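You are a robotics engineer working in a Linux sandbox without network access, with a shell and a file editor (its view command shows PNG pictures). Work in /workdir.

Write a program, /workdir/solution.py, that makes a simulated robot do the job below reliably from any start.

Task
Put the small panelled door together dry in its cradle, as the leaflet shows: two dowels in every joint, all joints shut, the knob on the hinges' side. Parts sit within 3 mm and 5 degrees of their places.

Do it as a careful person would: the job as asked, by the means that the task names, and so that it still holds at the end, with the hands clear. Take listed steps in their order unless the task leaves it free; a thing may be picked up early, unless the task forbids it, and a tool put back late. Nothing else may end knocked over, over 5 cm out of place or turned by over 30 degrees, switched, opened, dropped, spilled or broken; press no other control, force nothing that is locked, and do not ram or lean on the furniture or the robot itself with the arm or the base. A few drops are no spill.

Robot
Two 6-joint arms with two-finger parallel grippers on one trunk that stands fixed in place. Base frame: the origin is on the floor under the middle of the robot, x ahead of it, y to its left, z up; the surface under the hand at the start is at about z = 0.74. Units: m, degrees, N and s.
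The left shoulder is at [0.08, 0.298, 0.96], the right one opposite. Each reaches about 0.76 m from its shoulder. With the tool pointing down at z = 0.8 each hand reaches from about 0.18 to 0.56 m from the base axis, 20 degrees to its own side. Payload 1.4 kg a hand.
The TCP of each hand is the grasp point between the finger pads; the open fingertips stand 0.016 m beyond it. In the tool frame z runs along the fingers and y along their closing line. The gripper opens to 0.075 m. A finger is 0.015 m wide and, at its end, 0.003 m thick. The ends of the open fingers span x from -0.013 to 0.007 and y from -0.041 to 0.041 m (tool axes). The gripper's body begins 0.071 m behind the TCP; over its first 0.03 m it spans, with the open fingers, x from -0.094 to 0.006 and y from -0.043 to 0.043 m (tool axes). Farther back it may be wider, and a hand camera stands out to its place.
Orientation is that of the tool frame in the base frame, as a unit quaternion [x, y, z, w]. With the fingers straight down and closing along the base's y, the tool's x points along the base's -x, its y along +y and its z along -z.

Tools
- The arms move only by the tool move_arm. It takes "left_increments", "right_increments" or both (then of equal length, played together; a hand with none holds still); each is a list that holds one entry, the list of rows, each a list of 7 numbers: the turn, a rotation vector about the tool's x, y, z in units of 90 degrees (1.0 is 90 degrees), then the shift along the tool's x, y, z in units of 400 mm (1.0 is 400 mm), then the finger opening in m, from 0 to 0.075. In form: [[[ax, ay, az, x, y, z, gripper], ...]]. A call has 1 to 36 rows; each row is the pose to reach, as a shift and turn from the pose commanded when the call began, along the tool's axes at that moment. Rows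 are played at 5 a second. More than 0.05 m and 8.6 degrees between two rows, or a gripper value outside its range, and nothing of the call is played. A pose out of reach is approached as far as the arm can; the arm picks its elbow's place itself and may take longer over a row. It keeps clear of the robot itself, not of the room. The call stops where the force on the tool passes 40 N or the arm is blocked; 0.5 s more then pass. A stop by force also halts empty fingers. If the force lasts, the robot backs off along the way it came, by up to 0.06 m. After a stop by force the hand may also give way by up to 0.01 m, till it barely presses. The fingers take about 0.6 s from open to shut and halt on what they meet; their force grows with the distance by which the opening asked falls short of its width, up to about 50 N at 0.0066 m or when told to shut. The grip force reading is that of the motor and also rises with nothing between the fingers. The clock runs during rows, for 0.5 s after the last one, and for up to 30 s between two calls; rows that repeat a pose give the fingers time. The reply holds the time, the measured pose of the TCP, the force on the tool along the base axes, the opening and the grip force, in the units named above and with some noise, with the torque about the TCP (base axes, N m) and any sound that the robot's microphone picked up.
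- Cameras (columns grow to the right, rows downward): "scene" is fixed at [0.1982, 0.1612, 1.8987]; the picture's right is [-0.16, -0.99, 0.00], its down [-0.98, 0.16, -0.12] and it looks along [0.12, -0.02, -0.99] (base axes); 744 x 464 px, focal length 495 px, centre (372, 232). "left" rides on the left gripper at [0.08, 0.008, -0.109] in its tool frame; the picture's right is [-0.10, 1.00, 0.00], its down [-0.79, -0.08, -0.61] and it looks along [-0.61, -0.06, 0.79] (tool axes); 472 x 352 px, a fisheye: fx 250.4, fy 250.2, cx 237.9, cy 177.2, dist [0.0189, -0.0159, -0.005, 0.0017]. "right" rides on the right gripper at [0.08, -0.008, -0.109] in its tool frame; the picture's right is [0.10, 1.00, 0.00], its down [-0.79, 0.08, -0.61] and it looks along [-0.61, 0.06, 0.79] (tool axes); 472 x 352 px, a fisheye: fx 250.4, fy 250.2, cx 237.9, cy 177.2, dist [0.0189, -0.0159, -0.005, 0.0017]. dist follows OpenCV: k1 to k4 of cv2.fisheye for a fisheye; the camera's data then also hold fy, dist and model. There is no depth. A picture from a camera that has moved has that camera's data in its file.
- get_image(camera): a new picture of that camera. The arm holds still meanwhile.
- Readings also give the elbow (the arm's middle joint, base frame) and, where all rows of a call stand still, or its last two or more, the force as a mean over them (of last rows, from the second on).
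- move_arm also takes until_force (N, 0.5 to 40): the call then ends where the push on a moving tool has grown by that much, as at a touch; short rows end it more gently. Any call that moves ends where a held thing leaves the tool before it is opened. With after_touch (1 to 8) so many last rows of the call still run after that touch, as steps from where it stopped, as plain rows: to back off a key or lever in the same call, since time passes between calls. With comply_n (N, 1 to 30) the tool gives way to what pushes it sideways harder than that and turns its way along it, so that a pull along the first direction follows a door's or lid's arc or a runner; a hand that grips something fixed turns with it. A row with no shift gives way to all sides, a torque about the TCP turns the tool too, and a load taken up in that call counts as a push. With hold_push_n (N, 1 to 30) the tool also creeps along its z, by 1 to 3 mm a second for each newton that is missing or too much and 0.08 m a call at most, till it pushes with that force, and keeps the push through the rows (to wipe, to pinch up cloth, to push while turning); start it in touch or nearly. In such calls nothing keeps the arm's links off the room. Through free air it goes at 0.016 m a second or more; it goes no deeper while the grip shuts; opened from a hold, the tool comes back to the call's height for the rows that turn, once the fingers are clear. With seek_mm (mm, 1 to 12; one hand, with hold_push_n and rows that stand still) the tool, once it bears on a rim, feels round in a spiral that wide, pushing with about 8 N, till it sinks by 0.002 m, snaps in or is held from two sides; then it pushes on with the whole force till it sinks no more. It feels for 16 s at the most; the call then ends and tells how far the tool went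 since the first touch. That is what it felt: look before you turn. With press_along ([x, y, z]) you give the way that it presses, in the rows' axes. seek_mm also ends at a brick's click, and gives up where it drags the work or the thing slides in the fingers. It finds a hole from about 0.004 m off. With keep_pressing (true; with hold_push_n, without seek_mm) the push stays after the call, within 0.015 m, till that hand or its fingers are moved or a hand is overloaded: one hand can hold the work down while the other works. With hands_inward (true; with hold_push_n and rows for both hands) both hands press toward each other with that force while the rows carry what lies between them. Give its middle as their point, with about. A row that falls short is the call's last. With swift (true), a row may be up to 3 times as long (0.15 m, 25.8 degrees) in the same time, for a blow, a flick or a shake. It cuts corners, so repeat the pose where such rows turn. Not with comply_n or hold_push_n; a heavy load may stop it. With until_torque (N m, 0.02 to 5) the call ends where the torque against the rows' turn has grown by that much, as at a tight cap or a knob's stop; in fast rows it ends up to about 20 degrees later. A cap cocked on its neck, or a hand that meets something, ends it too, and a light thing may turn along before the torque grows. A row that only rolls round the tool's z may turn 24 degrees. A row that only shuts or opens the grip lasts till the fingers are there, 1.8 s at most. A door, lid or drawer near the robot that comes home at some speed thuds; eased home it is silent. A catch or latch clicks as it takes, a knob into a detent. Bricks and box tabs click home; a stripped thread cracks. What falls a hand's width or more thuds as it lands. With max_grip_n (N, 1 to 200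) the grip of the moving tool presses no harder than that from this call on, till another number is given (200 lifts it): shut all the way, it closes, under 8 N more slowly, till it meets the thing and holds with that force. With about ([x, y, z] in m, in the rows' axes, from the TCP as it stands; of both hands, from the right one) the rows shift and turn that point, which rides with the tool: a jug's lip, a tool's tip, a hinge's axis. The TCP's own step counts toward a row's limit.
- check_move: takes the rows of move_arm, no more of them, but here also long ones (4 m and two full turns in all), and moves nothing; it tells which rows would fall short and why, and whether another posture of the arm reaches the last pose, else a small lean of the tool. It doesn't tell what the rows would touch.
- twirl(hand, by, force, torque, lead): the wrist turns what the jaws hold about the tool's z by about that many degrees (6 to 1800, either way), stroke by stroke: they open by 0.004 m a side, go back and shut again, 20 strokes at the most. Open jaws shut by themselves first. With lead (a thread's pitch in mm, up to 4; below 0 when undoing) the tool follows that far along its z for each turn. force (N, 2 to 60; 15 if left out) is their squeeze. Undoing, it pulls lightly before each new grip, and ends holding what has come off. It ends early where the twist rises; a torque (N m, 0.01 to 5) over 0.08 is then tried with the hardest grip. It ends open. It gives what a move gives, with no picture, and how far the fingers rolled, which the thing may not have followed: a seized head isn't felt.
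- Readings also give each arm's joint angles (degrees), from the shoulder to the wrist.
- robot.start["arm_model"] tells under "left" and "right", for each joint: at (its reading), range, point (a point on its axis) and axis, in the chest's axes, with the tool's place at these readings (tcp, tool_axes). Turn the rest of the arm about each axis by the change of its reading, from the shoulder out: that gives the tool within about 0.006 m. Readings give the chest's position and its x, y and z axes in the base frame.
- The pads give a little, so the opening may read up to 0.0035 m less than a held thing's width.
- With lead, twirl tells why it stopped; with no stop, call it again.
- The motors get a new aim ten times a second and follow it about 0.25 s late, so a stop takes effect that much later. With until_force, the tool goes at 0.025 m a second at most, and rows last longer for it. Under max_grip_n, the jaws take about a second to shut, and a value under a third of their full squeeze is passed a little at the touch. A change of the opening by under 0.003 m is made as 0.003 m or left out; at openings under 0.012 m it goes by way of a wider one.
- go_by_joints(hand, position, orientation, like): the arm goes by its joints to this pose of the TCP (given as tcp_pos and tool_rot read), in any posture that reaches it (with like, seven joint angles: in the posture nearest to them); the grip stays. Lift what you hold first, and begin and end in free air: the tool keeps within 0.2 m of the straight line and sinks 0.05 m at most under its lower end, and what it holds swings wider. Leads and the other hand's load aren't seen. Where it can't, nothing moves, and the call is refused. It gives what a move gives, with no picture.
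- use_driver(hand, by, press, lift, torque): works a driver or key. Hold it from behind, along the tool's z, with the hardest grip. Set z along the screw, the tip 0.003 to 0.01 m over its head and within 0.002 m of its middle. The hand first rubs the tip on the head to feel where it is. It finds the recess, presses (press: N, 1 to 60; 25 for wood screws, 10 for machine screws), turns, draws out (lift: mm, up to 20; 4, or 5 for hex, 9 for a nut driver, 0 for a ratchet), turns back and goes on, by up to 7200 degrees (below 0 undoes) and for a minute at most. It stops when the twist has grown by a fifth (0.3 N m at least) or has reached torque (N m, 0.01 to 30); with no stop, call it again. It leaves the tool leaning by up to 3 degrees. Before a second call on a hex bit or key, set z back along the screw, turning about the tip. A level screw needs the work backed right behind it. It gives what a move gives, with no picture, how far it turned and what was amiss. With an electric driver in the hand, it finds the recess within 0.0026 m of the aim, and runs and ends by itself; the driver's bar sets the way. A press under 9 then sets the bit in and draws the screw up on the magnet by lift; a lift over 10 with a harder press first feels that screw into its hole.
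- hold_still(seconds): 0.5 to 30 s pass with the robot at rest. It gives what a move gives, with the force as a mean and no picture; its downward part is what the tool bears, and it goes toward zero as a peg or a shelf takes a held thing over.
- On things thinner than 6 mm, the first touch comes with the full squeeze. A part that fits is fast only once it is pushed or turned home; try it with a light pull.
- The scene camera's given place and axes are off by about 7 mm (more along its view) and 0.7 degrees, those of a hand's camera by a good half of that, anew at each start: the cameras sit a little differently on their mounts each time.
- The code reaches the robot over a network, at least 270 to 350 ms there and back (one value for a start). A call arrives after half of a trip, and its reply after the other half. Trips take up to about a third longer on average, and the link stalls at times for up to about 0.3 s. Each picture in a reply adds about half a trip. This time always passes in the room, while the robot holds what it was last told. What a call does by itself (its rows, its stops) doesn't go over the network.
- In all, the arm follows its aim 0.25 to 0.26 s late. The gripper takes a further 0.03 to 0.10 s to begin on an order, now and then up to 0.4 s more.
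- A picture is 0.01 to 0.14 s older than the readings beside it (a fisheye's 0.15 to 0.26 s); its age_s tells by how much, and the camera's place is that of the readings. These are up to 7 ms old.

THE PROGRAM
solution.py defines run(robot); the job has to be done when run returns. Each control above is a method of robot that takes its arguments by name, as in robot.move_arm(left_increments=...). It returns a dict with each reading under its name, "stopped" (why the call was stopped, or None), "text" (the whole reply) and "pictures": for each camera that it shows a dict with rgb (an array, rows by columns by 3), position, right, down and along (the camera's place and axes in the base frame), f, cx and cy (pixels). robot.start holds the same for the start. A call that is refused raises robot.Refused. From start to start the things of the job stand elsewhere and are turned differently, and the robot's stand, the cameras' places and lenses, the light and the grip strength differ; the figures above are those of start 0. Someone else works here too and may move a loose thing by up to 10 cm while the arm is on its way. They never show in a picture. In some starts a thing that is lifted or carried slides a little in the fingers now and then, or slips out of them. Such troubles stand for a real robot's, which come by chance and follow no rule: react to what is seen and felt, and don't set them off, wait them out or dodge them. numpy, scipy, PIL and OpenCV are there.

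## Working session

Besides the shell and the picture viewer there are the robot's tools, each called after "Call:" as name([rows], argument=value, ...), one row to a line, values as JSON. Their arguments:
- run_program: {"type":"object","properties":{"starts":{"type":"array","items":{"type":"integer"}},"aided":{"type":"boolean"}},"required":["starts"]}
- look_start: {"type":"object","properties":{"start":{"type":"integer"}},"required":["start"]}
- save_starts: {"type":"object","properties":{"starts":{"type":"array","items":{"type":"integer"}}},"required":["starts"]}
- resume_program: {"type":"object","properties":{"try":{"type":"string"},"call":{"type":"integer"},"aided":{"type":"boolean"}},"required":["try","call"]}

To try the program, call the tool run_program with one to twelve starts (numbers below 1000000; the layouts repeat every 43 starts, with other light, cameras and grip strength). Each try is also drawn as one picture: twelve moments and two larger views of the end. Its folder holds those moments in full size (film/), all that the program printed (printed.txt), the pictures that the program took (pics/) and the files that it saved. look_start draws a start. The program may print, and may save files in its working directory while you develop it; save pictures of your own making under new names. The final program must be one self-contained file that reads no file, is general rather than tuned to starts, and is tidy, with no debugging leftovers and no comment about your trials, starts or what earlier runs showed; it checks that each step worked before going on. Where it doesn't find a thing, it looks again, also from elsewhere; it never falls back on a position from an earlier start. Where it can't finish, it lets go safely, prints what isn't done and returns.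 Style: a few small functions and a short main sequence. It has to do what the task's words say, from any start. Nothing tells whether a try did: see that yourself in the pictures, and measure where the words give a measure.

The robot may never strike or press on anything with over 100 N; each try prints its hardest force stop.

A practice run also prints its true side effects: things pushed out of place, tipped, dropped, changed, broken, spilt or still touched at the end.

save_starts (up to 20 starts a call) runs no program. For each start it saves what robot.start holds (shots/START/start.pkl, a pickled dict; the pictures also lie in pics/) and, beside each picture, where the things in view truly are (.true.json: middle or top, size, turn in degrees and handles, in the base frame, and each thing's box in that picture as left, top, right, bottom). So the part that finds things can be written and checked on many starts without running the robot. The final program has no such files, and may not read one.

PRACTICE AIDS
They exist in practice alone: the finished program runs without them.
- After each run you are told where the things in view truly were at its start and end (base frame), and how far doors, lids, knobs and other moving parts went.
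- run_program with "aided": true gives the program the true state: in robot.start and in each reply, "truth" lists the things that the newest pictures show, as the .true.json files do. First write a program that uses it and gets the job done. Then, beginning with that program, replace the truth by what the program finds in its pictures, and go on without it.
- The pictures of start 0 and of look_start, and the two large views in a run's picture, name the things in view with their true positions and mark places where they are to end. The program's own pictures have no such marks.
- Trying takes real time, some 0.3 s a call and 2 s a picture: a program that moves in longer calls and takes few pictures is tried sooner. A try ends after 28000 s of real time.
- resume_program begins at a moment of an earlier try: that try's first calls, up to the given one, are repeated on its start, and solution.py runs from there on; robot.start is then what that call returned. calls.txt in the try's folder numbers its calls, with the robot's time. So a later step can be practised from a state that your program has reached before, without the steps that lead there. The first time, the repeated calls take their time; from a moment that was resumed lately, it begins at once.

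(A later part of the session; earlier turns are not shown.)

```bash
cd /workdir; wc -l src/*.py
```

```text
  377 src/a_geom.py
  193 src/b_see.py
  308 src/c_hand.py
   30 src/d_survey.py
  259 src/e_find.py
  319 src/f_plan.py
  450 src/g_work.py
 1936 total
```

```bash
cd /workdir; cat src/g_work.py
```

```text
# ---------------------------------------------------------------- the work

SWAYS = {'dowel': (0, 0, 5), 'rail': (2.5, 0, 0), 'stile': (2, 0, 0)}
# Where else a part is tried when it does not go in: mm along the camera's sight and across it.
DOUBTS = [(0, 0), (0, 0), (-1.8, 0), (1.8, 0), (0, 1.2), (0, -1.2), (-3.5, 0), (3.5, 0)]
# The same for a panel that has stuck at its first corner, or at its second: x and y in mm, and a turn in degrees.
PANEL_DOUBTS = [[(0, 0, 0), (-1.3, 0, 0), (1.3, 0, 0), (0, -1.5, 0)], [(0, 1, 0), (0, 0.5, 1), (0, 0.5, -1), (0, 0, 0)]]


def sways(move):
    """The turns by which a part is rocked while it is pushed in."""
    return np.outer((0.6, 1, 0.6, -0.6, -1, -0.6) * 2, SWAYS[move.goal.family]) * DEG


class Job:
    """The two hands, the door as far as it is built, and the things that are still loose."""

    def __init__(self, robot):
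        self.hands, self.busy = [Hand(robot, side) for side in ('left', 'right')], None
        self.door, self.loose, self.trunk, self.surveys, self.stale = list(CRADLE), [], None, 0, False
        self.steps = [LOWER_DOWELS, RAILS, PANELS, UPPER_DOWELS, [in_door('knob stile', 0, 177.5)]]

    @property
    def things(self):
        left = self.hands[0]
        return [*self.door, *self.loose, self.trunk or Thing('trunk', left.base @ inv(left.foot))]

    def missing(self):
        """For each step that is not done, the places that are still empty."""
        steps = [[goal for goal in step if all(length(goal.at - t.at) > 8 * MM for t in self.door)] for step in self.steps]
        return [step for step in steps if step]

    # ------------------------------------------------------------ moving and looking

    def ceiling(self):
        """The height at which the hands pass over the loose things."""
        return 25 * MM + max(t.points()[:, 2].max() for t in [CRADLE[1], *self.loose] if t.kind != 'leaflet')

    def go(self, hand, T, height=None, opening=None):
        """Brings a hand to a pose over the tops of things, once the other is out of the way."""
        if self.busy not in (None, hand):
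            self.park()
        self.busy = hand
        if hand.adrift:
            hand.regain_aim()
        opening = hand.opening if opening is None else opening
        up, across, down = route(hand, T, Surroundings(self.things), height or self.ceiling(), opening)
        hand.travel(up, 0.025)
        hand.opening = opening
        hand.travel(across)
        hand.travel(down, 0.025)

    def park(self):
        if self.busy:
            self.go(self.busy, self.busy.tool_at(self.busy.parked()), HEADROOM)
            self.busy = None

    def watch_from(self, hand, T, opening):
        """Brings a hand to rest at a pose, or as far above it as things demand."""
        around = Surroundings(self.things)
        while min(around.gap(hand.gripper(hand.tool_at(q := hand.near(T)), opening)), around.arm_gap(hand, q)) < 20 * MM:
            T = shifted(T, 15 * MM * UP)
        self.go(hand, T, HEADROOM, opening)
        hand.play_rows([hand.aim])

    def scene(self, view, hand):
        """All things, with what the hand holds."""
        return self.things + hand.body(view.gripper.T)[1:] * bool(hand.load)

    def picture(self, hand):
        """A picture from where a hand is; it is noted if two in a row show that a loose thing has gone."""
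        for _ in range(2):
            view = hand.picture()
            if self.stale or not any(view.misses(thing, self.scene(view, hand)) for thing in self.loose):
                return view
            log('  GONE', REC.count, [(t.kind, t.at / MM) for t in self.loose if view.misses(t, self.scene(view, hand))]); snap('gone', view, self.loose)  # DEV
            hand.play_rows([hand.aim])
        self.stale = True
        return view

    def door_picture(self, hand):
        """A picture that is placed by the door's edges, and what leads from true poses to those the arm reckons."""
        for needed in (0.55, 0.55, 0.35):
            view = self.picture(hand)
            reckoned = view.T
            fit = locate(view, self.door, self.scene(view, hand), spread(3, 3, 3, 0.5, 0.5, 0.5),
                         [(8, 6, 4, 3, 2, 1.5), (3, 3, 2, 1.5)])
            log('  locate', offset(reckoned @ inv(hand.camera), view.gripper.T) / UNIT, round(fit.support, 2), fit.samples)  # DEV
            if fit.support > needed:
                return view, reckoned @ inv(view.T)
            snap('lost', view, self.door)  # DEV
            hand.play_rows([hand.aim])
        raise Trouble('the door does not show as it should')

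    def survey(self):
        """Each hand looks round the bench and so learns where it stands; then the loose things are noted."""
        views, random = [], np.random.default_rng(self.surveys)
        self.park()
        for hand in self.hands:
            hand.go_by_joints(hand.parked())
        for hand in self.hands:
            if views and not self.surveys:
                hand.stands_beside(self.hands[0])
            own = []
            for k, (target, angles) in enumerate(LOOKOUTS[hand.side]):
                elsewhere = random.uniform(-1, 1, 5) * (40, 40, 15, 5, 5) * bool(self.surveys)
                with suppress(NoWay):
                    T = lookout(hand, target + elsewhere[:2], angles + elsewhere[2:])
                    self.watch_from(hand, T, 0.075 if k in (0, 3, 7) else 0.02)
                    own.append(hand.picture())
                    hand.learn(own[-1], self.door)
            hand.review(own, self.door)
            log(hand.side, len(own), len(hand.sightings), hand.base[:3, 3] / MM, hand.model[6:12] / DEG)  # DEV
            views += own
        for view in views: snap('survey', view, [])  # DEV
        self.loose = take_stock(views, self.door, self.loose)
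        self.trunk = self.trunk or find_trunk(views, self.hands, self.door + self.loose)
        self.surveys, self.stale = self.surveys + 1, False
        compare(self)  # DEV

    # ------------------------------------------------------------ taking things

    def sight_thing(self, move):
        """Looks at a thing from just above it; returns the tool pose, as the arm reckons it, at which to grip."""
        hand, thing, others = move.hand, move.thing, [t for t in self.things if t is not move.thing]
        around, leaning = Surroundings(others), 5 if 0.12 < abs(thing.T[2, 2]) < 0.992 else 0.3
        opening = max(move.grip.width + move.grip.slack + np.array([22, 16, 10]) * MM, key=lambda opening: (
            min(around.gripper_gap(hand, move.start, opening, -1), 5 * MM), opening))
        rise = thing.points()[:, 2].max() + 18 * MM - hand.lowest(move.start)
        self.go(hand, shifted(move.start, rise * UP), opening=opening)
        for needed in (0.6, 0.55 if thing.family in ('rail', 'stile') else 0.25):
            view = self.picture(hand)
            fit = align([thing], [view], others, spread(4, 4, 0.7, leaning, leaning, 4), pose(p=thing.at), (9, 6, 4, 3, 2, 1.5))
            snap('hover', view, [Thing(thing.kind, fit.move @ thing.T)]); log('  hover', offset(thing.T, fit.move @ thing.T) / UNIT, round(fit.support, 2), fit.samples)  # DEV
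            if not self.stale and (fit.support > needed or fit.samples < 15):
                thing.T = fit.move @ thing.T
                self.check_grooves(thing, view)
                return fit.move @ move.start
            hand.play_rows([hand.aim])
        raise Trouble(f'things round the {thing.kind} are not where they were')

    def check_grooves(self, thing, view):
        """Makes sure from close by that a rail is the one it was taken for, and is turned as it seemed."""
        if any(thing.shades):
            kind, T = thing.kind, thing.T
            note_grooves(thing, [view], self.things)
            name_rails([t for t in self.loose if t.family == 'rail'], self.door)
            log('  shades', thing.kind, thing.shades * 100)  # DEV
            if thing.kind != kind or thing.T is not T:
                raise Trouble('the grooves of a rail are not where they seemed')

    def pick(self, move):
        hand, thing, start = move.hand, move.thing, self.sight_thing(move)
        opening = hand.opening
        hand.lower(start)
        hand.set_opening(0)
        log('  shut', round(hand.gap / MM, 1), offset(start, hand.tool) / UNIT)  # DEV
        if not -3.5 * MM < hand.gap - move.grip.width < 2 * MM:
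            hand.set_opening(opening)
            raise Trouble(f'the fingers missed the {thing.kind}')
        self.loose.remove(thing)
        view = hand.picture()
        hand.load = Thing(thing.kind, inv(start) @ thing.T @ move.grip.tipping)
        hand.load.T[:3, 3] = (inv(hand.tool) @ start @ hand.load.T)[:3, 3] * (1, 0, 1) + hand.load.at * (0, 1, 0)
        self.check_load(hand, view, spread(1, 0.5, 0.5, 0.5, 0.5, 0.5), np.inf)

    def check_load(self, hand, view, sigma, margin):
        """Notes how the thing sits in the fingers. It is taken to have slid if that fits the view better by a margin."""
        held, pivot = hand.body(view.gripper.T)[1], levelled(view.gripper.T)
        fit = align([held], [view], self.things, sigma, pivot, (3, 2, 1.5))
        log('  load', untwist(inv(pivot) @ fit.move @ pivot) / UNIT, round(fit.support, 2), fit.samples)  # DEV
        if fit.support + margin < 1:
            slide = search(view, view.open_edges(held, self.things), pivot, np.diag(spread(0.7, 0, 6, 0, 2.5, 0))[::2])
            slid = align([held], [view], self.things, spread(0.5, 0.5, 5, 0.4, 1.5, 0.4), pivot, move=slide)
            if slid.support > max(fit.support + margin, 0.45): log('  SLID', untwist(inv(pivot) @ slid.move @ pivot) / UNIT, round(slid.support, 2))  # DEV
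            fit = slid if slid.support > max(fit.support + margin, 0.45) else fit
        hand.load.T = inv(view.gripper.T) @ fit.move @ held.T
        snap('load', view, hand.body(view.gripper.T)[1:])  # DEV
        return fit.support

    def inspect(self, hand, T):
        """Stops beside a pose where bare table shows behind the load's tip, and looks whether the load has slid."""
        around, T = Surroundings(self.things), shifted(T, max(0, self.ceiling() - hand.lowest(T)) * UP)

        def clutter(T):
            tip, eye = carry(T, hand.tip), carry(T, hand.camera[:3, 3])
            behind = tip + (tip - eye) * tip[2] / (eye - tip)[2]
            return (min(map(around.gap, hand.body(T))) < 12 * MM or hand.within_reach(T, tip, 20)[0] is None,
                    sum(around.hides(behind + np.array([x, y, 1]) * MM, tip) for x in (-12, 12) for y in (-25, 0, 25)))

        self.go(hand, min((shifted(T, (x * MM, y * MM, 0)) for x in (-70, -95, -120, 0) for y in (0, -40, 40)), key=clutter))
        view = self.picture(hand)
        if self.check_load(hand, view, spread(0.5, 0.5, 0.8, 0.4, 1, 0.4), 0.02) < 0.25:
            raise Trouble(f'the {hand.load.kind} does not sit in the fingers as it should')

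    # ------------------------------------------------------------ putting things in

    def seated(self, move):
        """The tool pose next to the planned one at which its load lies on the goal."""
        poses = move.goal.T @ SYMMETRIES[move.goal.kind] @ inv(move.hand.load.T)
        return poses[np.argmax((poses[:, :3, :3] * move.end[:3, :3]).sum((1, 2)))]

    def sight_goal(self, move, mouth):
        """The tool pose, as the arm reckons it, at which its load would be home, by what shows round a point."""
        hand = move.hand
        view, reckoning = self.door_picture(hand)
        self.check_load(hand, view, spread(0.3, 0.3, 0.3, 0.2, 0.2, 0.2), 0.12)
        sigma = spread(1.5, 1.5, 0.1, 0.1, 0.1, 0.3)
        seat = align(self.door[1:], [view], self.scene(view, hand), sigma, pose(p=mouth), radius=0.05)
        snap('goal', view, self.door + self.scene(view, hand)[-1:])  # DEV
        log('  seat', (carry(seat.move, mouth) - mouth) / MM, round(seat.support, 2), seat.samples)  # DEV
        return reckoning @ seat.move @ self.seated(move)

    def line_up(self, move, tip, entry):
        """Brings a point of the load to just above where it goes in; returns the tool pose for the load's home.

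        The entry leads from that pose to the one at which the load begins to go in.
        """
        hand = move.hand
        for visit in (self.inspect, self.go):
            home = self.seated(move)
            hand.tip = carry(inv(home), tip)
            visit(hand, shifted(entry @ home, 25 * MM * UP))
        for heights in ((19, 14, 10, 7), (5, 3.5, 2)):
            home = self.sight_goal(move, carry(entry, tip))
            hand.tip = carry(inv(self.seated(move)), tip)
            hand.steer(entry @ home, heights)
        return home

    def start_in(self, move):
        """Sets the load on where it goes in, until a light push sinks it; returns the tool pose for its home."""
        hand, way, across = move.hand, WAY_IN[move.goal.family], move.end[:3, 1]
        for doubt in DOUBTS:
            doubt = MM * np.array(doubt) @ [np.cross(across, UP), across]
            home = shifted(self.line_up(move, move.goal.foot(), pose(p=way * UP + doubt)), doubt)
            hand.steer(shifted(home, way * UP), (0.5, -1.5, -4))
            if self.sinks(move, home):
                return home
            if move.goal.kind == 'dowel':
                self.note_touch(move, home)
            hand.press(home, 0)
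        raise Trouble(f'the {move.goal.kind} does not go in')

    @staticmethod
    def sinks(move, home):
        """Does the load go in under a moderate push?"""
        hand, way = move.hand, WAY_IN[move.goal.family]
        touch = hand.press(home, 7)
        if touch < way - 6 * MM:
            return True
        if move.goal.kind == 'dowel':
            return touch < way + 2.5 * MM and hand.press(home, 13, sways(move)) < max(touch - 2.5 * MM, way - 6 * MM)
        return any(hand.press(home, force, sways(move)) < way - 3 * MM for force in (13, 16, 19))

    def note_touch(self, move, home):
        """A dowel stands beside its hole. That tells how far from the camera it is held, which pictures show poorly."""
        hand = move.hand
        hand.press(home, 3)
        view = self.door_picture(hand)[0]
        tip = carry(view.gripper.T, hand.tip)
        sight = (tip - view.eye) / length(tip - view.eye)
        slide = np.clip((move.goal.at[2] - tip[2]) * sight[2] / (sight[2] ** 2 + 0.05), -4 * MM, 4 * MM)
        log('  touch', (tip - move.goal.at) / MM, round(sight[2], 2), round(slide / MM, 1))  # DEV
        hand.load.T = shifted(hand.load.T, slide * sight @ view.gripper.T[:3, :3])

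    def push_home(self, move, home):
        """Pushes ever harder, rocking the load, until it sinks no more."""
        hand, left, firm = move.hand, move.hand.above(home), 13 if move.goal.kind == 'dowel' else 10
        for force in (firm + 3, firm + 6, firm + 9, 25, 25, 25):
            was, left = left, hand.press(home, force, sways(move))
            if left < (force - firm) / 2 * MM and was - left < MM:
                break
        hand.press(home, 0)

    @staticmethod
    def panel_pose(move, depth, doubt=(0, 0, 0)):
        """Leads from a panel's home to where the lower corner that the camera sees is so many mm in; gives that corner.

        The panel goes in rolled and leaning, this corner first, and is righted farther down.
        """
        side, askew = np.sign(move.end[1, 0]), np.interp(depth, (11, 26), (1, 0))
        corner = move.goal.foot() + (0, side * 43 * MM, 0)
        x, y, yaw = askew * np.add(doubt, (-0.7, np.interp(depth, (2.5, 4.5), (-2.2, 0.4)), 0))
        tilted = turned(np.eye(4), corner, np.array([-6 * side * askew, -3 * askew, side * yaw]) * DEG)
        return shifted(tilted, np.array([x, side * y, -depth]) * MM + WAY_IN['panel'] * UP), corner

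    def feed_panel(self, move, home, depths, doubt=(0, 0, 0)):
        """Feeds a panel down its grooves through depths in mm, as far as the grip allows. Did it keep up?

        Where the arm has to lean the panel, it draws the door's top along by the play that the cradle leaves.
        """
        hand = move.hand
        for depth in sorted({min(depth, 121 - move.grip.short / MM) for depth in depths}):
            stage = self.panel_pose(move, depth, doubt)[0] @ home
            lean = min(hand.within_reach(stage, carry(stage, hand.tip))[1], np.interp(depth, (7, 13), (0, 3.5)))
            stage = shifted(stage, (-lean * DEG * (RAIL_TOP - depth) * MM, 0, 0))
            hand.steer(stage, [0])
            log('  feed', depth, (carry(hand.tool, hand.tip) - carry(stage, hand.tip)) / MM, offset(stage, hand.tool)[3:] / DEG, lean)  # DEV
            if hand.above(stage) > (5 + max(depth - 8, 0) / 5) * MM:
                return False
        return True

    def start_panel(self, move):
        """Brings a panel well into its grooves; returns the tool pose for its home."""
        doubt, doubts = (0, 0, 0), [cycle(row) for row in PANEL_DOUBTS]
        for _ in range(6):
            entry, corner = self.panel_pose(move, 0, doubt)
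            home = self.line_up(move, corner, entry)
            if self.feed_panel(move, home, (0, 2, 3.5, 4.5, 5.5, 6.5, 8, 10, 12, 14, 19, 26, 35, 45, 57, 70, 85, 102), doubt):
                return home
            depths = np.arange(WAY_IN['panel'] - move.hand.above(home), -25 * MM, -8 * MM) / MM
            move.hand.glide([self.panel_pose(move, depth, doubt)[0] @ home for depth in depths], 4 * MM)
            doubt = next(doubts[int(depths[0] > 3)])
        raise Trouble('the panel does not go in')

    def let_go(self, move):
        """Opens the fingers as far as there is room."""
        hand, around = move.hand, Surroundings(self.things)
        hand.load, hand.tip = None, np.zeros(3)
        openings = np.maximum(move.grip.width + np.array([18, 12, 6]) * MM, 13 * MM)
        hand.set_opening(max(openings, key=lambda o: (min(around.gap(hand.gripper(opening=o), -1), 3 * MM), o)))

    def drive_home(self, move, home):
        """Brings a part that has gone in all the way home and lets it go."""
        try:
            self.feed_panel(move, home, (109, 115, 121)) if move.goal.kind == 'panel' else self.push_home(move, home)
        finally:
            move.hand.relax()
            self.let_go(move)
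            self.door.append(move.goal)

    def set_down(self, move):
        """Lowers the load on to the table or back into its holder. Where it lands early it is tried a little aside."""
        hand, home, way = move.hand, self.seated(move), WAY_OUT[move.goal.family]
        hand.tip = carry(inv(home), move.goal.foot())
        self.go(hand, shifted(home, (way + 20 * MM) * UP))
        for doubt in (0, 1.5, -1.5, 0):
            T = shifted(home, doubt * MM * move.goal.T[:3, 0] - 2 * MM * UP)
            hand.steer(T, way / MM + np.array([14, 8, 2, -2]))
            with suppress(Trouble):
                hand.lower(T)
                break
        rest = Thing(move.goal.kind, shifted(move.goal.T, (carry(hand.tool, hand.tip) - move.goal.foot()) * (1, 1, 0)))
        log('  set down', doubt, offset(home, hand.tool) / UNIT)  # DEV
        self.let_go(move)
        self.loose.append(rest)

    def put_back(self, move):
        """Empties a hand: where the load was or at a free place, and failing that on what is under it."""
        hand = move.hand
        for _ in range(3):
            with suppress(Trouble):
                hand.relax()
                if hand.load:
                    self.set_down(Planner(self.hands, self.things).aside(move))
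        if hand.load:
            with suppress(Trouble):
                hand.lower(shifted(hand.tool, -hand.lowest(hand.tool) * UP))
            self.let_go(move)

    def carry_out(self, move):
        """Makes a move. What does not get there is put back, and the pose at which it failed is shunned."""
        log(describe(move, sum(self.steps, [])))  # DEV
        try:
            self.pick(move)
            if not any(move.goal in step for step in self.steps):
                self.inspect(move.hand, shifted(move.end, 30 * MM * UP))
                return self.set_down(move)
            self.drive_home(move, self.start_panel(move) if move.goal.kind == 'panel' else self.start_in(move))
        except Trouble:
            log('  trouble in a move:', sys.exc_info()[1])  # DEV
            if not self.stale:
                move.hand.shunned.append(move.end if move.hand.load else move.start)
            self.put_back(move)
            raise

    # ------------------------------------------------------------ the steps

    def build(self, goals):
        """Fills the empty places of one step."""
        for _ in range(2 * len(goals) + 8):
            if self.stale:
                self.survey()
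            self.carry_out(next_move(self.hands, self.things, self.loose, goals))
            checkpoint(self)  # DEV
            if not (goals := [goal for goal in goals if goal not in self.door]):
                return
        raise Trouble(f'no {goals[0].family} gets to its place')

    def check_door(self):
        """Looks at the door from the side. Parts that stand proud are pushed home, those that are gone struck off."""
        for _ in range(4):
            hand, views = min(self.hands, key=lambda hand: abs(hand.base[1, 3])), []
            top = max(part.points()[:, 2].max() for part in self.door)
            for y in (-70 * MM, 70 * MM):
                self.watch_from(hand, pose(pointing(0, 15 * DEG), (-45 * MM, y, top + 45 * MM)), 0.075)
                views.append(self.door_picture(hand)[0])
            seen = {part: seen_in_door(part, views, self.things) for part in self.door[2 if self.missing() else -1:]}
            for view in views: snap('door', view, self.door)  # DEV
            if not all(seen.values()):
                self.door = [part for part in self.door if seen.get(part, True)]
                raise Trouble('a part has come out of the door')
            proud = [part for part in seen
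                     if (seen[part].points() - part.points())[:, 2].max() > (4 if part.kind == 'panel' else 2) * MM]
            if not proud:
                return
            for part in proud:
                self.press_again(part, seen[part])
        raise Trouble(f'the {proud[0].kind} does not go home')

    def press_again(self, goal, part):
        """Takes hold of a part that stands proud, a slanting stile near its high end, and pushes it home."""
        grips, high = GRIPS[part.family], np.clip(5 * part.T[2, 1], -0.1, 0.1)
        if part.family == 'stile' and abs(high) > 0.05:
            grips = [replace(grip, T=shifted(grip.T, (0, high - grip.T[1, 3], 0))) for grip in grips]
        self.door.remove(goal)
        self.loose.append(part)
        try:
            move = Planner(self.hands, self.things).in_place(part, grips, goal)
            if move.hand is None:
                raise NoWay(f'no hand gets at the {part.kind}')
            log('AGAIN', describe(move, [goal]))  # DEV
            self.pick(move)
        except Trouble:
            self.loose.remove(part)
            self.door.append(goal)
            raise
        home = self.seated(move)
        move.hand.tip = carry(inv(home), goal.foot() + (0, high * (part.family == 'stile'), 0))
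        self.drive_home(move, shifted(home, (move.hand.tool - home)[:3, 3] * (1, 1, 0)))


def work(job, patience=10):
    """Goes through the leaflet's steps; after a trouble it looks round anew and goes on."""
    for troubles in range(patience + 1):
        try:
            if troubles or not job.surveys:
                job.survey()
                checkpoint(job)  # DEV
            while True:
                if len(job.door) > len(CRADLE):
                    job.check_door()
                if not job.missing():
                    return
                job.build(job.missing()[0])
        except Trouble as trouble:
            log('TROUBLE', trouble, '@', REC.count)  # DEV
            print(f'Trouble: {trouble}.')
```

```bash
cd /workdir; cat src/c_hand.py
```

```text
# ---------------------------------------------------------------- a hand

# The model of an arm: foot (6), joint zeros (6), bending per N m (6), play (6), camera on its mount (6).
MODEL_GUESS = np.r_[0, 0, 0, 0, -0.8, 0, np.zeros(6), 0.05, 0.03, 0.05, 0.62, 0.75, 0.35, -0.12, 0, 0, 0, -0.03, 0, np.zeros(6)] * DEG
MODEL_SPREAD = np.r_[spread(60, 90, 3, 0.3, 0.5, 2), np.array([0.01, 2, 2, 2, 3, 1.5]) * DEG,
                     np.array([0.001, 0.05, 0.08, 0.3, 0.3, 0.1, 0.05, 0.02, 0.02, 0.03, 0.06, 0.06]) * DEG,
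                     spread(4, 4, 9, 0.5, 0.5, 0.5)]
BENCH_GUESS = pose(p=(0.47, 0.08, 0.74))
JOINT_SCATTER = np.array([0.06, 0.03, 0.04, 0.07, 0.12, 0.15]) * DEG
PLAY = 0.14 * DEG
STIFFNESS = np.array([80, 80, 80, 10, 10, 10])
DESCENT_BIAS = np.array([0, 0.4, 0, 0, 0, 0]) * DEG
FLEX = np.array([0.05, 0.05, 0.07, 0.4, 0.6, 0.35]) * DEG
LASTING_PUSH = 8


class Hand:
    """An arm with its gripper and camera. Its readings are turned into true poses by a model fitted to pictures."""

    def __init__(self, robot, side):
        self.robot, self.side, self.sign = robot, side, 1 if side == 'left' else -1
        self.foot = pose(p=(0.06, 0.3 * self.sign, 0.96))
        self.stand, self.spread = inv(BENCH_GUESS) @ self.foot, MODEL_SPREAD
        self.mount = pose(rz(self.sign * 5.65 * DEG)) @ CAMERA_MOUNT
        self.model, self.sightings, self.finger_fits = MODEL_GUESS, {}, []
        self.opening, self.lag, self.strain, self.q = 0.075, np.zeros(6), np.zeros(6), None
        self.load, self.tip, self.bias, self.adrift, self.shunned = None, np.zeros(3), DESCENT_BIAS, False, []
        self.read(robot.start)
        self.aim = self.q

    def read(self, reply):
        R = Rotation.from_quat(reply[f'{self.side}_tool_rot']).as_matrix()
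        self.stands_at(pose(R, reply[f'{self.side}_tcp_pos']))
        self.reply, self.gap = reply, reply[f'{self.side}_opening']
        self.force = np.array(reply.get(f'{self.side}_mean force', reply[f'{self.side}_wrist_force']))

    def stands_at(self, reading):
        q = inverse(inv(self.foot) @ reading)
        if self.q is not None:
            self.lag = np.clip(self.lag + (q - self.q) / PLAY, -1, 1)
        self.q = q

    @staticmethod
    def bend(model, torques, lag):
        """True joint angles less the read ones."""
        return model[6:12] + model[12:18] * torques + model[18:24] * lag

    @property
    def base(self):
        return self.stand @ twist(self.model[:6])

    @property
    def camera(self):
        return self.mount @ twist(self.model[24:])

    def tool_at(self, q):
        return self.base @ forward(q + self.bend(self.model, weight_torques(q), self.lag) + FLEX * self.strain)

    @property
    def tool(self):
        return self.tool_at(self.q)

    def joints_for(self, T):
        """The readings at which the tool truly has this pose."""
        q = inverse(inv(self.base) @ T)
        return q - self.bend(self.model, weight_torques(q), self.lag) - FLEX * self.strain

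    def within_reach(self, T, pivot, most=50):
        """The readings for a pose that leans about a pivot as little as the arm needs, and that lean in degrees."""
        axis = np.cross(pivot - self.base[:3, 3], UP)
        for lean in sorted(np.arange(-most, most + 0.1, 0.5), key=abs):
            q = self.joints_for(turned(T, pivot, axis / length(axis) * lean * DEG))
            if room(q) > 1.5 * DEG:
                return q, abs(lean)
        return None, np.inf

    def near(self, T):
        """The readings for a pose, leaning about the tip of what it holds if need be."""
        q, _ = self.within_reach(T, carry(T, self.tip))
        if q is None:
            raise NoWay(f'the {self.side} arm does not reach there')
        return q

    def gripper(self, T=None, opening=None):
        opening = self.gap if opening is None else opening
        return Thing('gripper', self.tool if T is None else T, round(opening / MM))

    def body(self, T, opening=None):
        """The gripper with the tool at a pose, and what it holds or else how it is at another opening."""
        return [self.gripper(T), Thing(self.load.kind, T @ self.load.T) if self.load else self.gripper(T, opening)]

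    def lowest(self, T):
        return min(part.points()[:, 2].min() for part in self.body(T))

    def call(self, control, **arguments):
        """Uses a control of the robot. After a stop it is not known where the motors aim: the hand is adrift."""
        try:
            self.read(getattr(self.robot, control)(**arguments))
        except self.robot.Refused as refusal:
            raise Trouble(f'the robot refused a move: {refusal}') from None
        if self.load and self.opening == 0 and self.gap < 2 * MM:
            kind, self.load, self.tip = self.load.kind, None, np.zeros(3)
            self.give_up_aim()
            raise Trouble(f'the {kind} has slipped from the fingers')
        if self.reply['stopped']:
            self.give_up_aim()
            raise Stopped(f"the {self.side} arm was stopped: {self.reply['stopped']}")

    def give_up_aim(self):
        self.aim, self.strain, self.adrift = self.q, np.zeros(6), True

    def regain_aim(self):
        """Rises into free air and sets the aim anew."""
        self.travel([self.near(shifted(self.tool, z * MM * UP)) for z in (20, 40, 60, 80)], 0.025)
        self.go_by_joints(self.aim)

    def play_rows(self, aims, step=0.048):
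        """Moves through these joint angles, one row each, or more where they lie over a step apart."""
        joints, turn = [self.aim], min(step / 0.15, 8.4 * DEG)
        for aim in aims:
            way = offset(forward(joints[-1]), forward(aim))
            joints += list(np.linspace(joints[-1], aim, 2 + int(max(length(way[:3]) / step, length(way[3:]) / turn)))[1:])
        for first in range(1, len(joints), 36):
            back = inv(forward(self.aim))
            rows = [untwist(back @ forward(q)) for q in joints[first:first + 36]]
            rows = [[*map(float, row[3:] / (90 * DEG)), *map(float, row[:3] / 0.4), float(self.opening)] for row in rows]
            self.call('move_arm', **{f'{self.side}_increments': [rows]})
            self.aim = joints[first:first + 36][-1]
        if not (self.strain.any() or self.adrift) and length(forward(self.aim)[:3, 3] - forward(self.q)[:3, 3]) > 45 * MM:
            self.give_up_aim()
            raise Stopped(f'the {self.side} arm does not follow')

    def travel(self, waypoints, step=0.04, rest=1):
        """Moves by the joints through the waypoints, in rows of at most step that ease in and out."""
        path, self.bias = [self.aim], DESCENT_BIAS
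        if not waypoints:
            return
        for q in waypoints:
            path += list(np.linspace(path[-1], q, 5)[1:])
        poses = [forward(q) for q in path]
        moves = np.array([offset(a, b) for a, b in zip(poses, poses[1:])])
        need = np.r_[0, np.cumsum(np.maximum(length(moves[:, :3]) / step, length(moves[:, 3:]) / (8 * DEG)) + 1e-6)]
        share = np.linspace(0, 1, int(1.3 * need[-1]) + 2)[1:]
        share -= 0.29 * np.sin(2 * np.pi * share) / (2 * np.pi)
        joints = np.array([np.interp(share * need[-1], need, column) for column in np.array(path).T]).T
        self.play_rows(list(joints) + [path[-1]] * rest)

    def glide(self, poses, step=8 * MM):
        """Moves slowly through poses that lie close together."""
        self.play_rows([self.near(T) + self.bias for T in [*poses, poses[-1]]], step)

    def steer(self, T, heights):
        """Comes down through heights in mm over a pose, and corrects the aim each time for sag and friction."""
        for height in heights:
            q = self.near(shifted(T, height * MM * UP))
            self.glide([shifted(T, height * MM * UP)])
            self.bias = self.bias + 0.5 * (q - self.q)
            log('      steer', height, (carry(self.tool, self.tip) - carry(self.tool_at(q), self.tip)) / MM, (self.q - q) / DEG)  # DEV
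            if length((self.tool - self.tool_at(q))[:2, 3]) > 12 * MM:
                raise NoWay(f'the {self.side} arm strays from its way')

    def lower(self, T):
        """Comes down to a pose in ever smaller steps."""
        top = self.above(T) / MM
        for height in (max(top - 8, 8), *np.arange(top - 14, 11, -12), 8, 4, 1.5, 0, -0.5, -1):
            if self.above(T) > (max(height, 0) + 0.8) * MM:
                self.steer(T, [height])
            if self.above(T) > (height + 8) * MM:
                raise Trouble('the fingers have landed on something')

    def relax(self):
        """Stops pushing."""
        if self.strain.any():
            self.strain = np.zeros(6)
            self.play_rows(list(np.linspace(self.aim, self.q, 6)[1:]))

    def pushing(self, T, force, sway=0 * UP):
        """The aim at which the tool, turned about its tip by a sway, pushes this tip down with a force at a pose.

        The joints are soft, so each is aimed as far ahead as its share of the push bends it.
        """
        T = shifted(T, -0.04 * MM * force * UP)
        tip = carry(T, self.tip)
        self.strain = force * (np.array([UP, np.cross(tip - T[:3, 3], UP)]) @ self.base[:3, :3]).ravel() @ jacobian(self.q)
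        return self.near(turned(T, tip, sway)) - self.strain / STIFFNESS

    def press(self, T, force, sways=()):
        """Pushes down over a pose, rocking by the sways, and eases a hard push; returns how far above it the tip then is."""
        def ramp(a, b):
            return [*np.linspace(a, b, 3 + int(abs(b - a).max() / (3 * DEG)))[1:], b]

        if self.adrift:
            return self.above(T)
        level = shifted(T, self.above(T) * UP)
        full, *rocking = [self.pushing(level, force, sway) for sway in (0 * UP, *sways)]
        with suppress(Stopped):
            self.play_rows([*ramp(self.aim, full), *rocking, full, *ramp(full, self.pushing(level, min(force, LASTING_PUSH)))])
        log('  press', force, len(sways), (carry(self.tool, self.tip) - carry(T, self.tip)) / MM, offset(T, self.tool)[3:] / DEG, self.force)  # DEV
        if force and length((carry(self.tool, self.tip) - carry(T, self.tip))[:2]) > 11 * MM:
            raise Trouble(f'the {self.load.kind} has strayed from its place')
        return self.above(T)

    def above(self, T):
        """How much higher the tip is than it would be at a pose."""
        return (carry(self.tool, self.tip) - carry(T, self.tip))[2]

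    def go_by_joints(self, q):
        T = self.foot @ forward(q)
        self.call('go_by_joints', hand=self.side, position=T[:3, 3].tolist(),
                  orientation=Rotation.from_matrix(T[:3, :3]).as_quat().tolist())
        self.aim, self.adrift = q, False

    def parked(self):
        return inverse(pose(pointing(self.sign * 60 * DEG, 0), (0.08, 0.19 * self.sign, 0.04)))

    def set_opening(self, opening):
        self.opening = float(opening)
        self.play_rows([self.aim] * 2)

    def picture(self):
        picture = self.robot.get_image(camera=self.side)['pictures'][self.side]
        self.stands_at(camera_pose(picture) @ inv(self.mount))
        view = View(picture, self.tool @ self.camera, self.gripper())
        view.stance = (*self.q, *weight_torques(self.q), *self.lag)
        return view

    def stands_beside(self, other):
        """Takes the bench's place over from the other arm."""
        self.stand = shifted(self.stand, other.model[:3] * (1, 1, 0))
        self.spread = np.r_[15 * MM, 15 * MM, MODEL_SPREAD[2:]]

    def predict(self, model, stance):
        """The poses of tool and camera that a model tells for the joints' readings, torques and lag."""
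        q, torques, lag = np.reshape(stance, (3, 6))
        tool = self.stand @ twist(model[:6]) @ forward(q + self.bend(model, torques, lag))
        return tool, tool @ self.mount @ twist(model[24:])

    def expect(self, view):
        view.gripper.T, view.T = self.predict(self.model, view.stance)

    def fit_fingers(self, view):
        """Notes where the fingers show, which tells how the camera sits on its mount."""
        self.expect(view)
        fingers = Thing('gripper', view.gripper.T, view.gripper.opening)
        if not self.finger_fits:
            edges = fingers.shape.edges
            rim = 1.5 * MM * np.outer(np.sign(edges[:, 1] * edges[:, 0]), (0, 1, 0))
            outside, inside = (carry(fingers.T, edges[:, :3] + side * rim) for side in (1, -1))
            light = cv2.GaussianBlur(np.log(view.rgb.max(-1).astype(np.float32) + 10), (0, 0), 1)
            shifts = product(range(-12, 13, 2), range(-12, 13, 2), range(-27, 28, 3))
            poses = np.array([view.T @ pose(p=np.array(shift) * MM) for shift in shifts])
            lit = [sample(light, view.project(p, poses)).mean(1) for p in (outside, inside)]
            fingers.T = view.T @ inv(poses[np.argmax(lit[0] - lit[1])]) @ fingers.T
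        fit = align([fingers], [view], [], spread(5, 5, 9, 0.4, 0.4, 0.4), view.T)
        if fit.support > 0.65:
            self.finger_fits.append((inv(fit.move @ fingers.T) @ view.T, np.linalg.cholesky(fit.information / 4 + np.eye(6)).T))

    def sight(self, view, door):
        """Looks for the cradle in a view, as widely as the model is in doubt, and keeps what shows for the model."""
        self.expect(view)
        scatter = np.kron(np.eye(2), self.base[:3, :3]) @ jacobian(view.stance[:6])
        scatter[:3] += np.cross(scatter[3:].T, view.eye - view.gripper.at).T
        scatter = np.kron(np.eye(2), view.T[:3, :3].T) @ scatter * JOINT_SCATTER
        doubt = [100 * untwist(inv(view.T) @ self.predict(self.model + row / 100, view.stance)[1]) for row in self.doubts]
        doubt = np.vstack([doubt, scatter.T])
        sigma = length(doubt.T)
        unsure = length(sigma[3:]) > 1 * DEG
        edges = np.vstack([view.open_edges(thing, door) for thing in CRADLE])
        if len(edges) < (250 if unsure else 30):
            return
        if unsure:
            view.move(inv(search(view, edges, view.T, np.linalg.cholesky(doubt.T @ doubt).T)) @ view.T)
        fit = locate(view, CRADLE, door, np.minimum(2 * sigma, spread(15, 15, 15, 3, 3, 3)), [(4, 3, 3, 2, 1.5)])
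        log('  sight', sigma / UNIT, round(fit.support, 2), fit.samples)  # DEV
        if fit.support < (0.72 if unsure else 0.6):
            return self.expect(view)
        scatter = 2 * np.linalg.inv(fit.information + np.eye(6)) + scatter @ scatter.T
        self.sightings[view.stance] = view.T, np.linalg.inv(np.linalg.cholesky(scatter))

    def refit(self):
        def misfit(model):
            parts = [weight @ untwist(inv(T) @ self.predict(model, stance)[1])
                     for stance, (T, weight) in self.sightings.items()]
            parts += [weight @ untwist(inv(T) @ self.mount @ twist(model[24:])) for T, weight in self.finger_fits]
            parts = [part / (1 + part @ part / 20) ** 0.25 for part in parts]
            return np.concatenate([*parts, (model - MODEL_GUESS) / self.spread])
        fit = least_squares(misfit, self.model, x_scale=MODEL_SPREAD, max_nfev=10)
        self.model = fit.x
        self.doubts = np.linalg.inv(np.linalg.cholesky(fit.jac.T @ fit.jac))

    def learn(self, view, door):
        """Fits the model anew, also to where the fingers and the cradle show in this view."""
        self.fit_fingers(view)
        self.refit()
        self.sight(view, door)
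        self.refit()

    def review(self, views, door):
        """Goes over the views once more with the model as it now is."""
        for view in views:
            self.sight(view, door)
        self.refit()
        if len(self.sightings) < 3 or not self.finger_fits:
            raise Trouble(f'the {self.side} camera does not show the cradle well enough')
        for view in views:
            self.sight(view, door)
```

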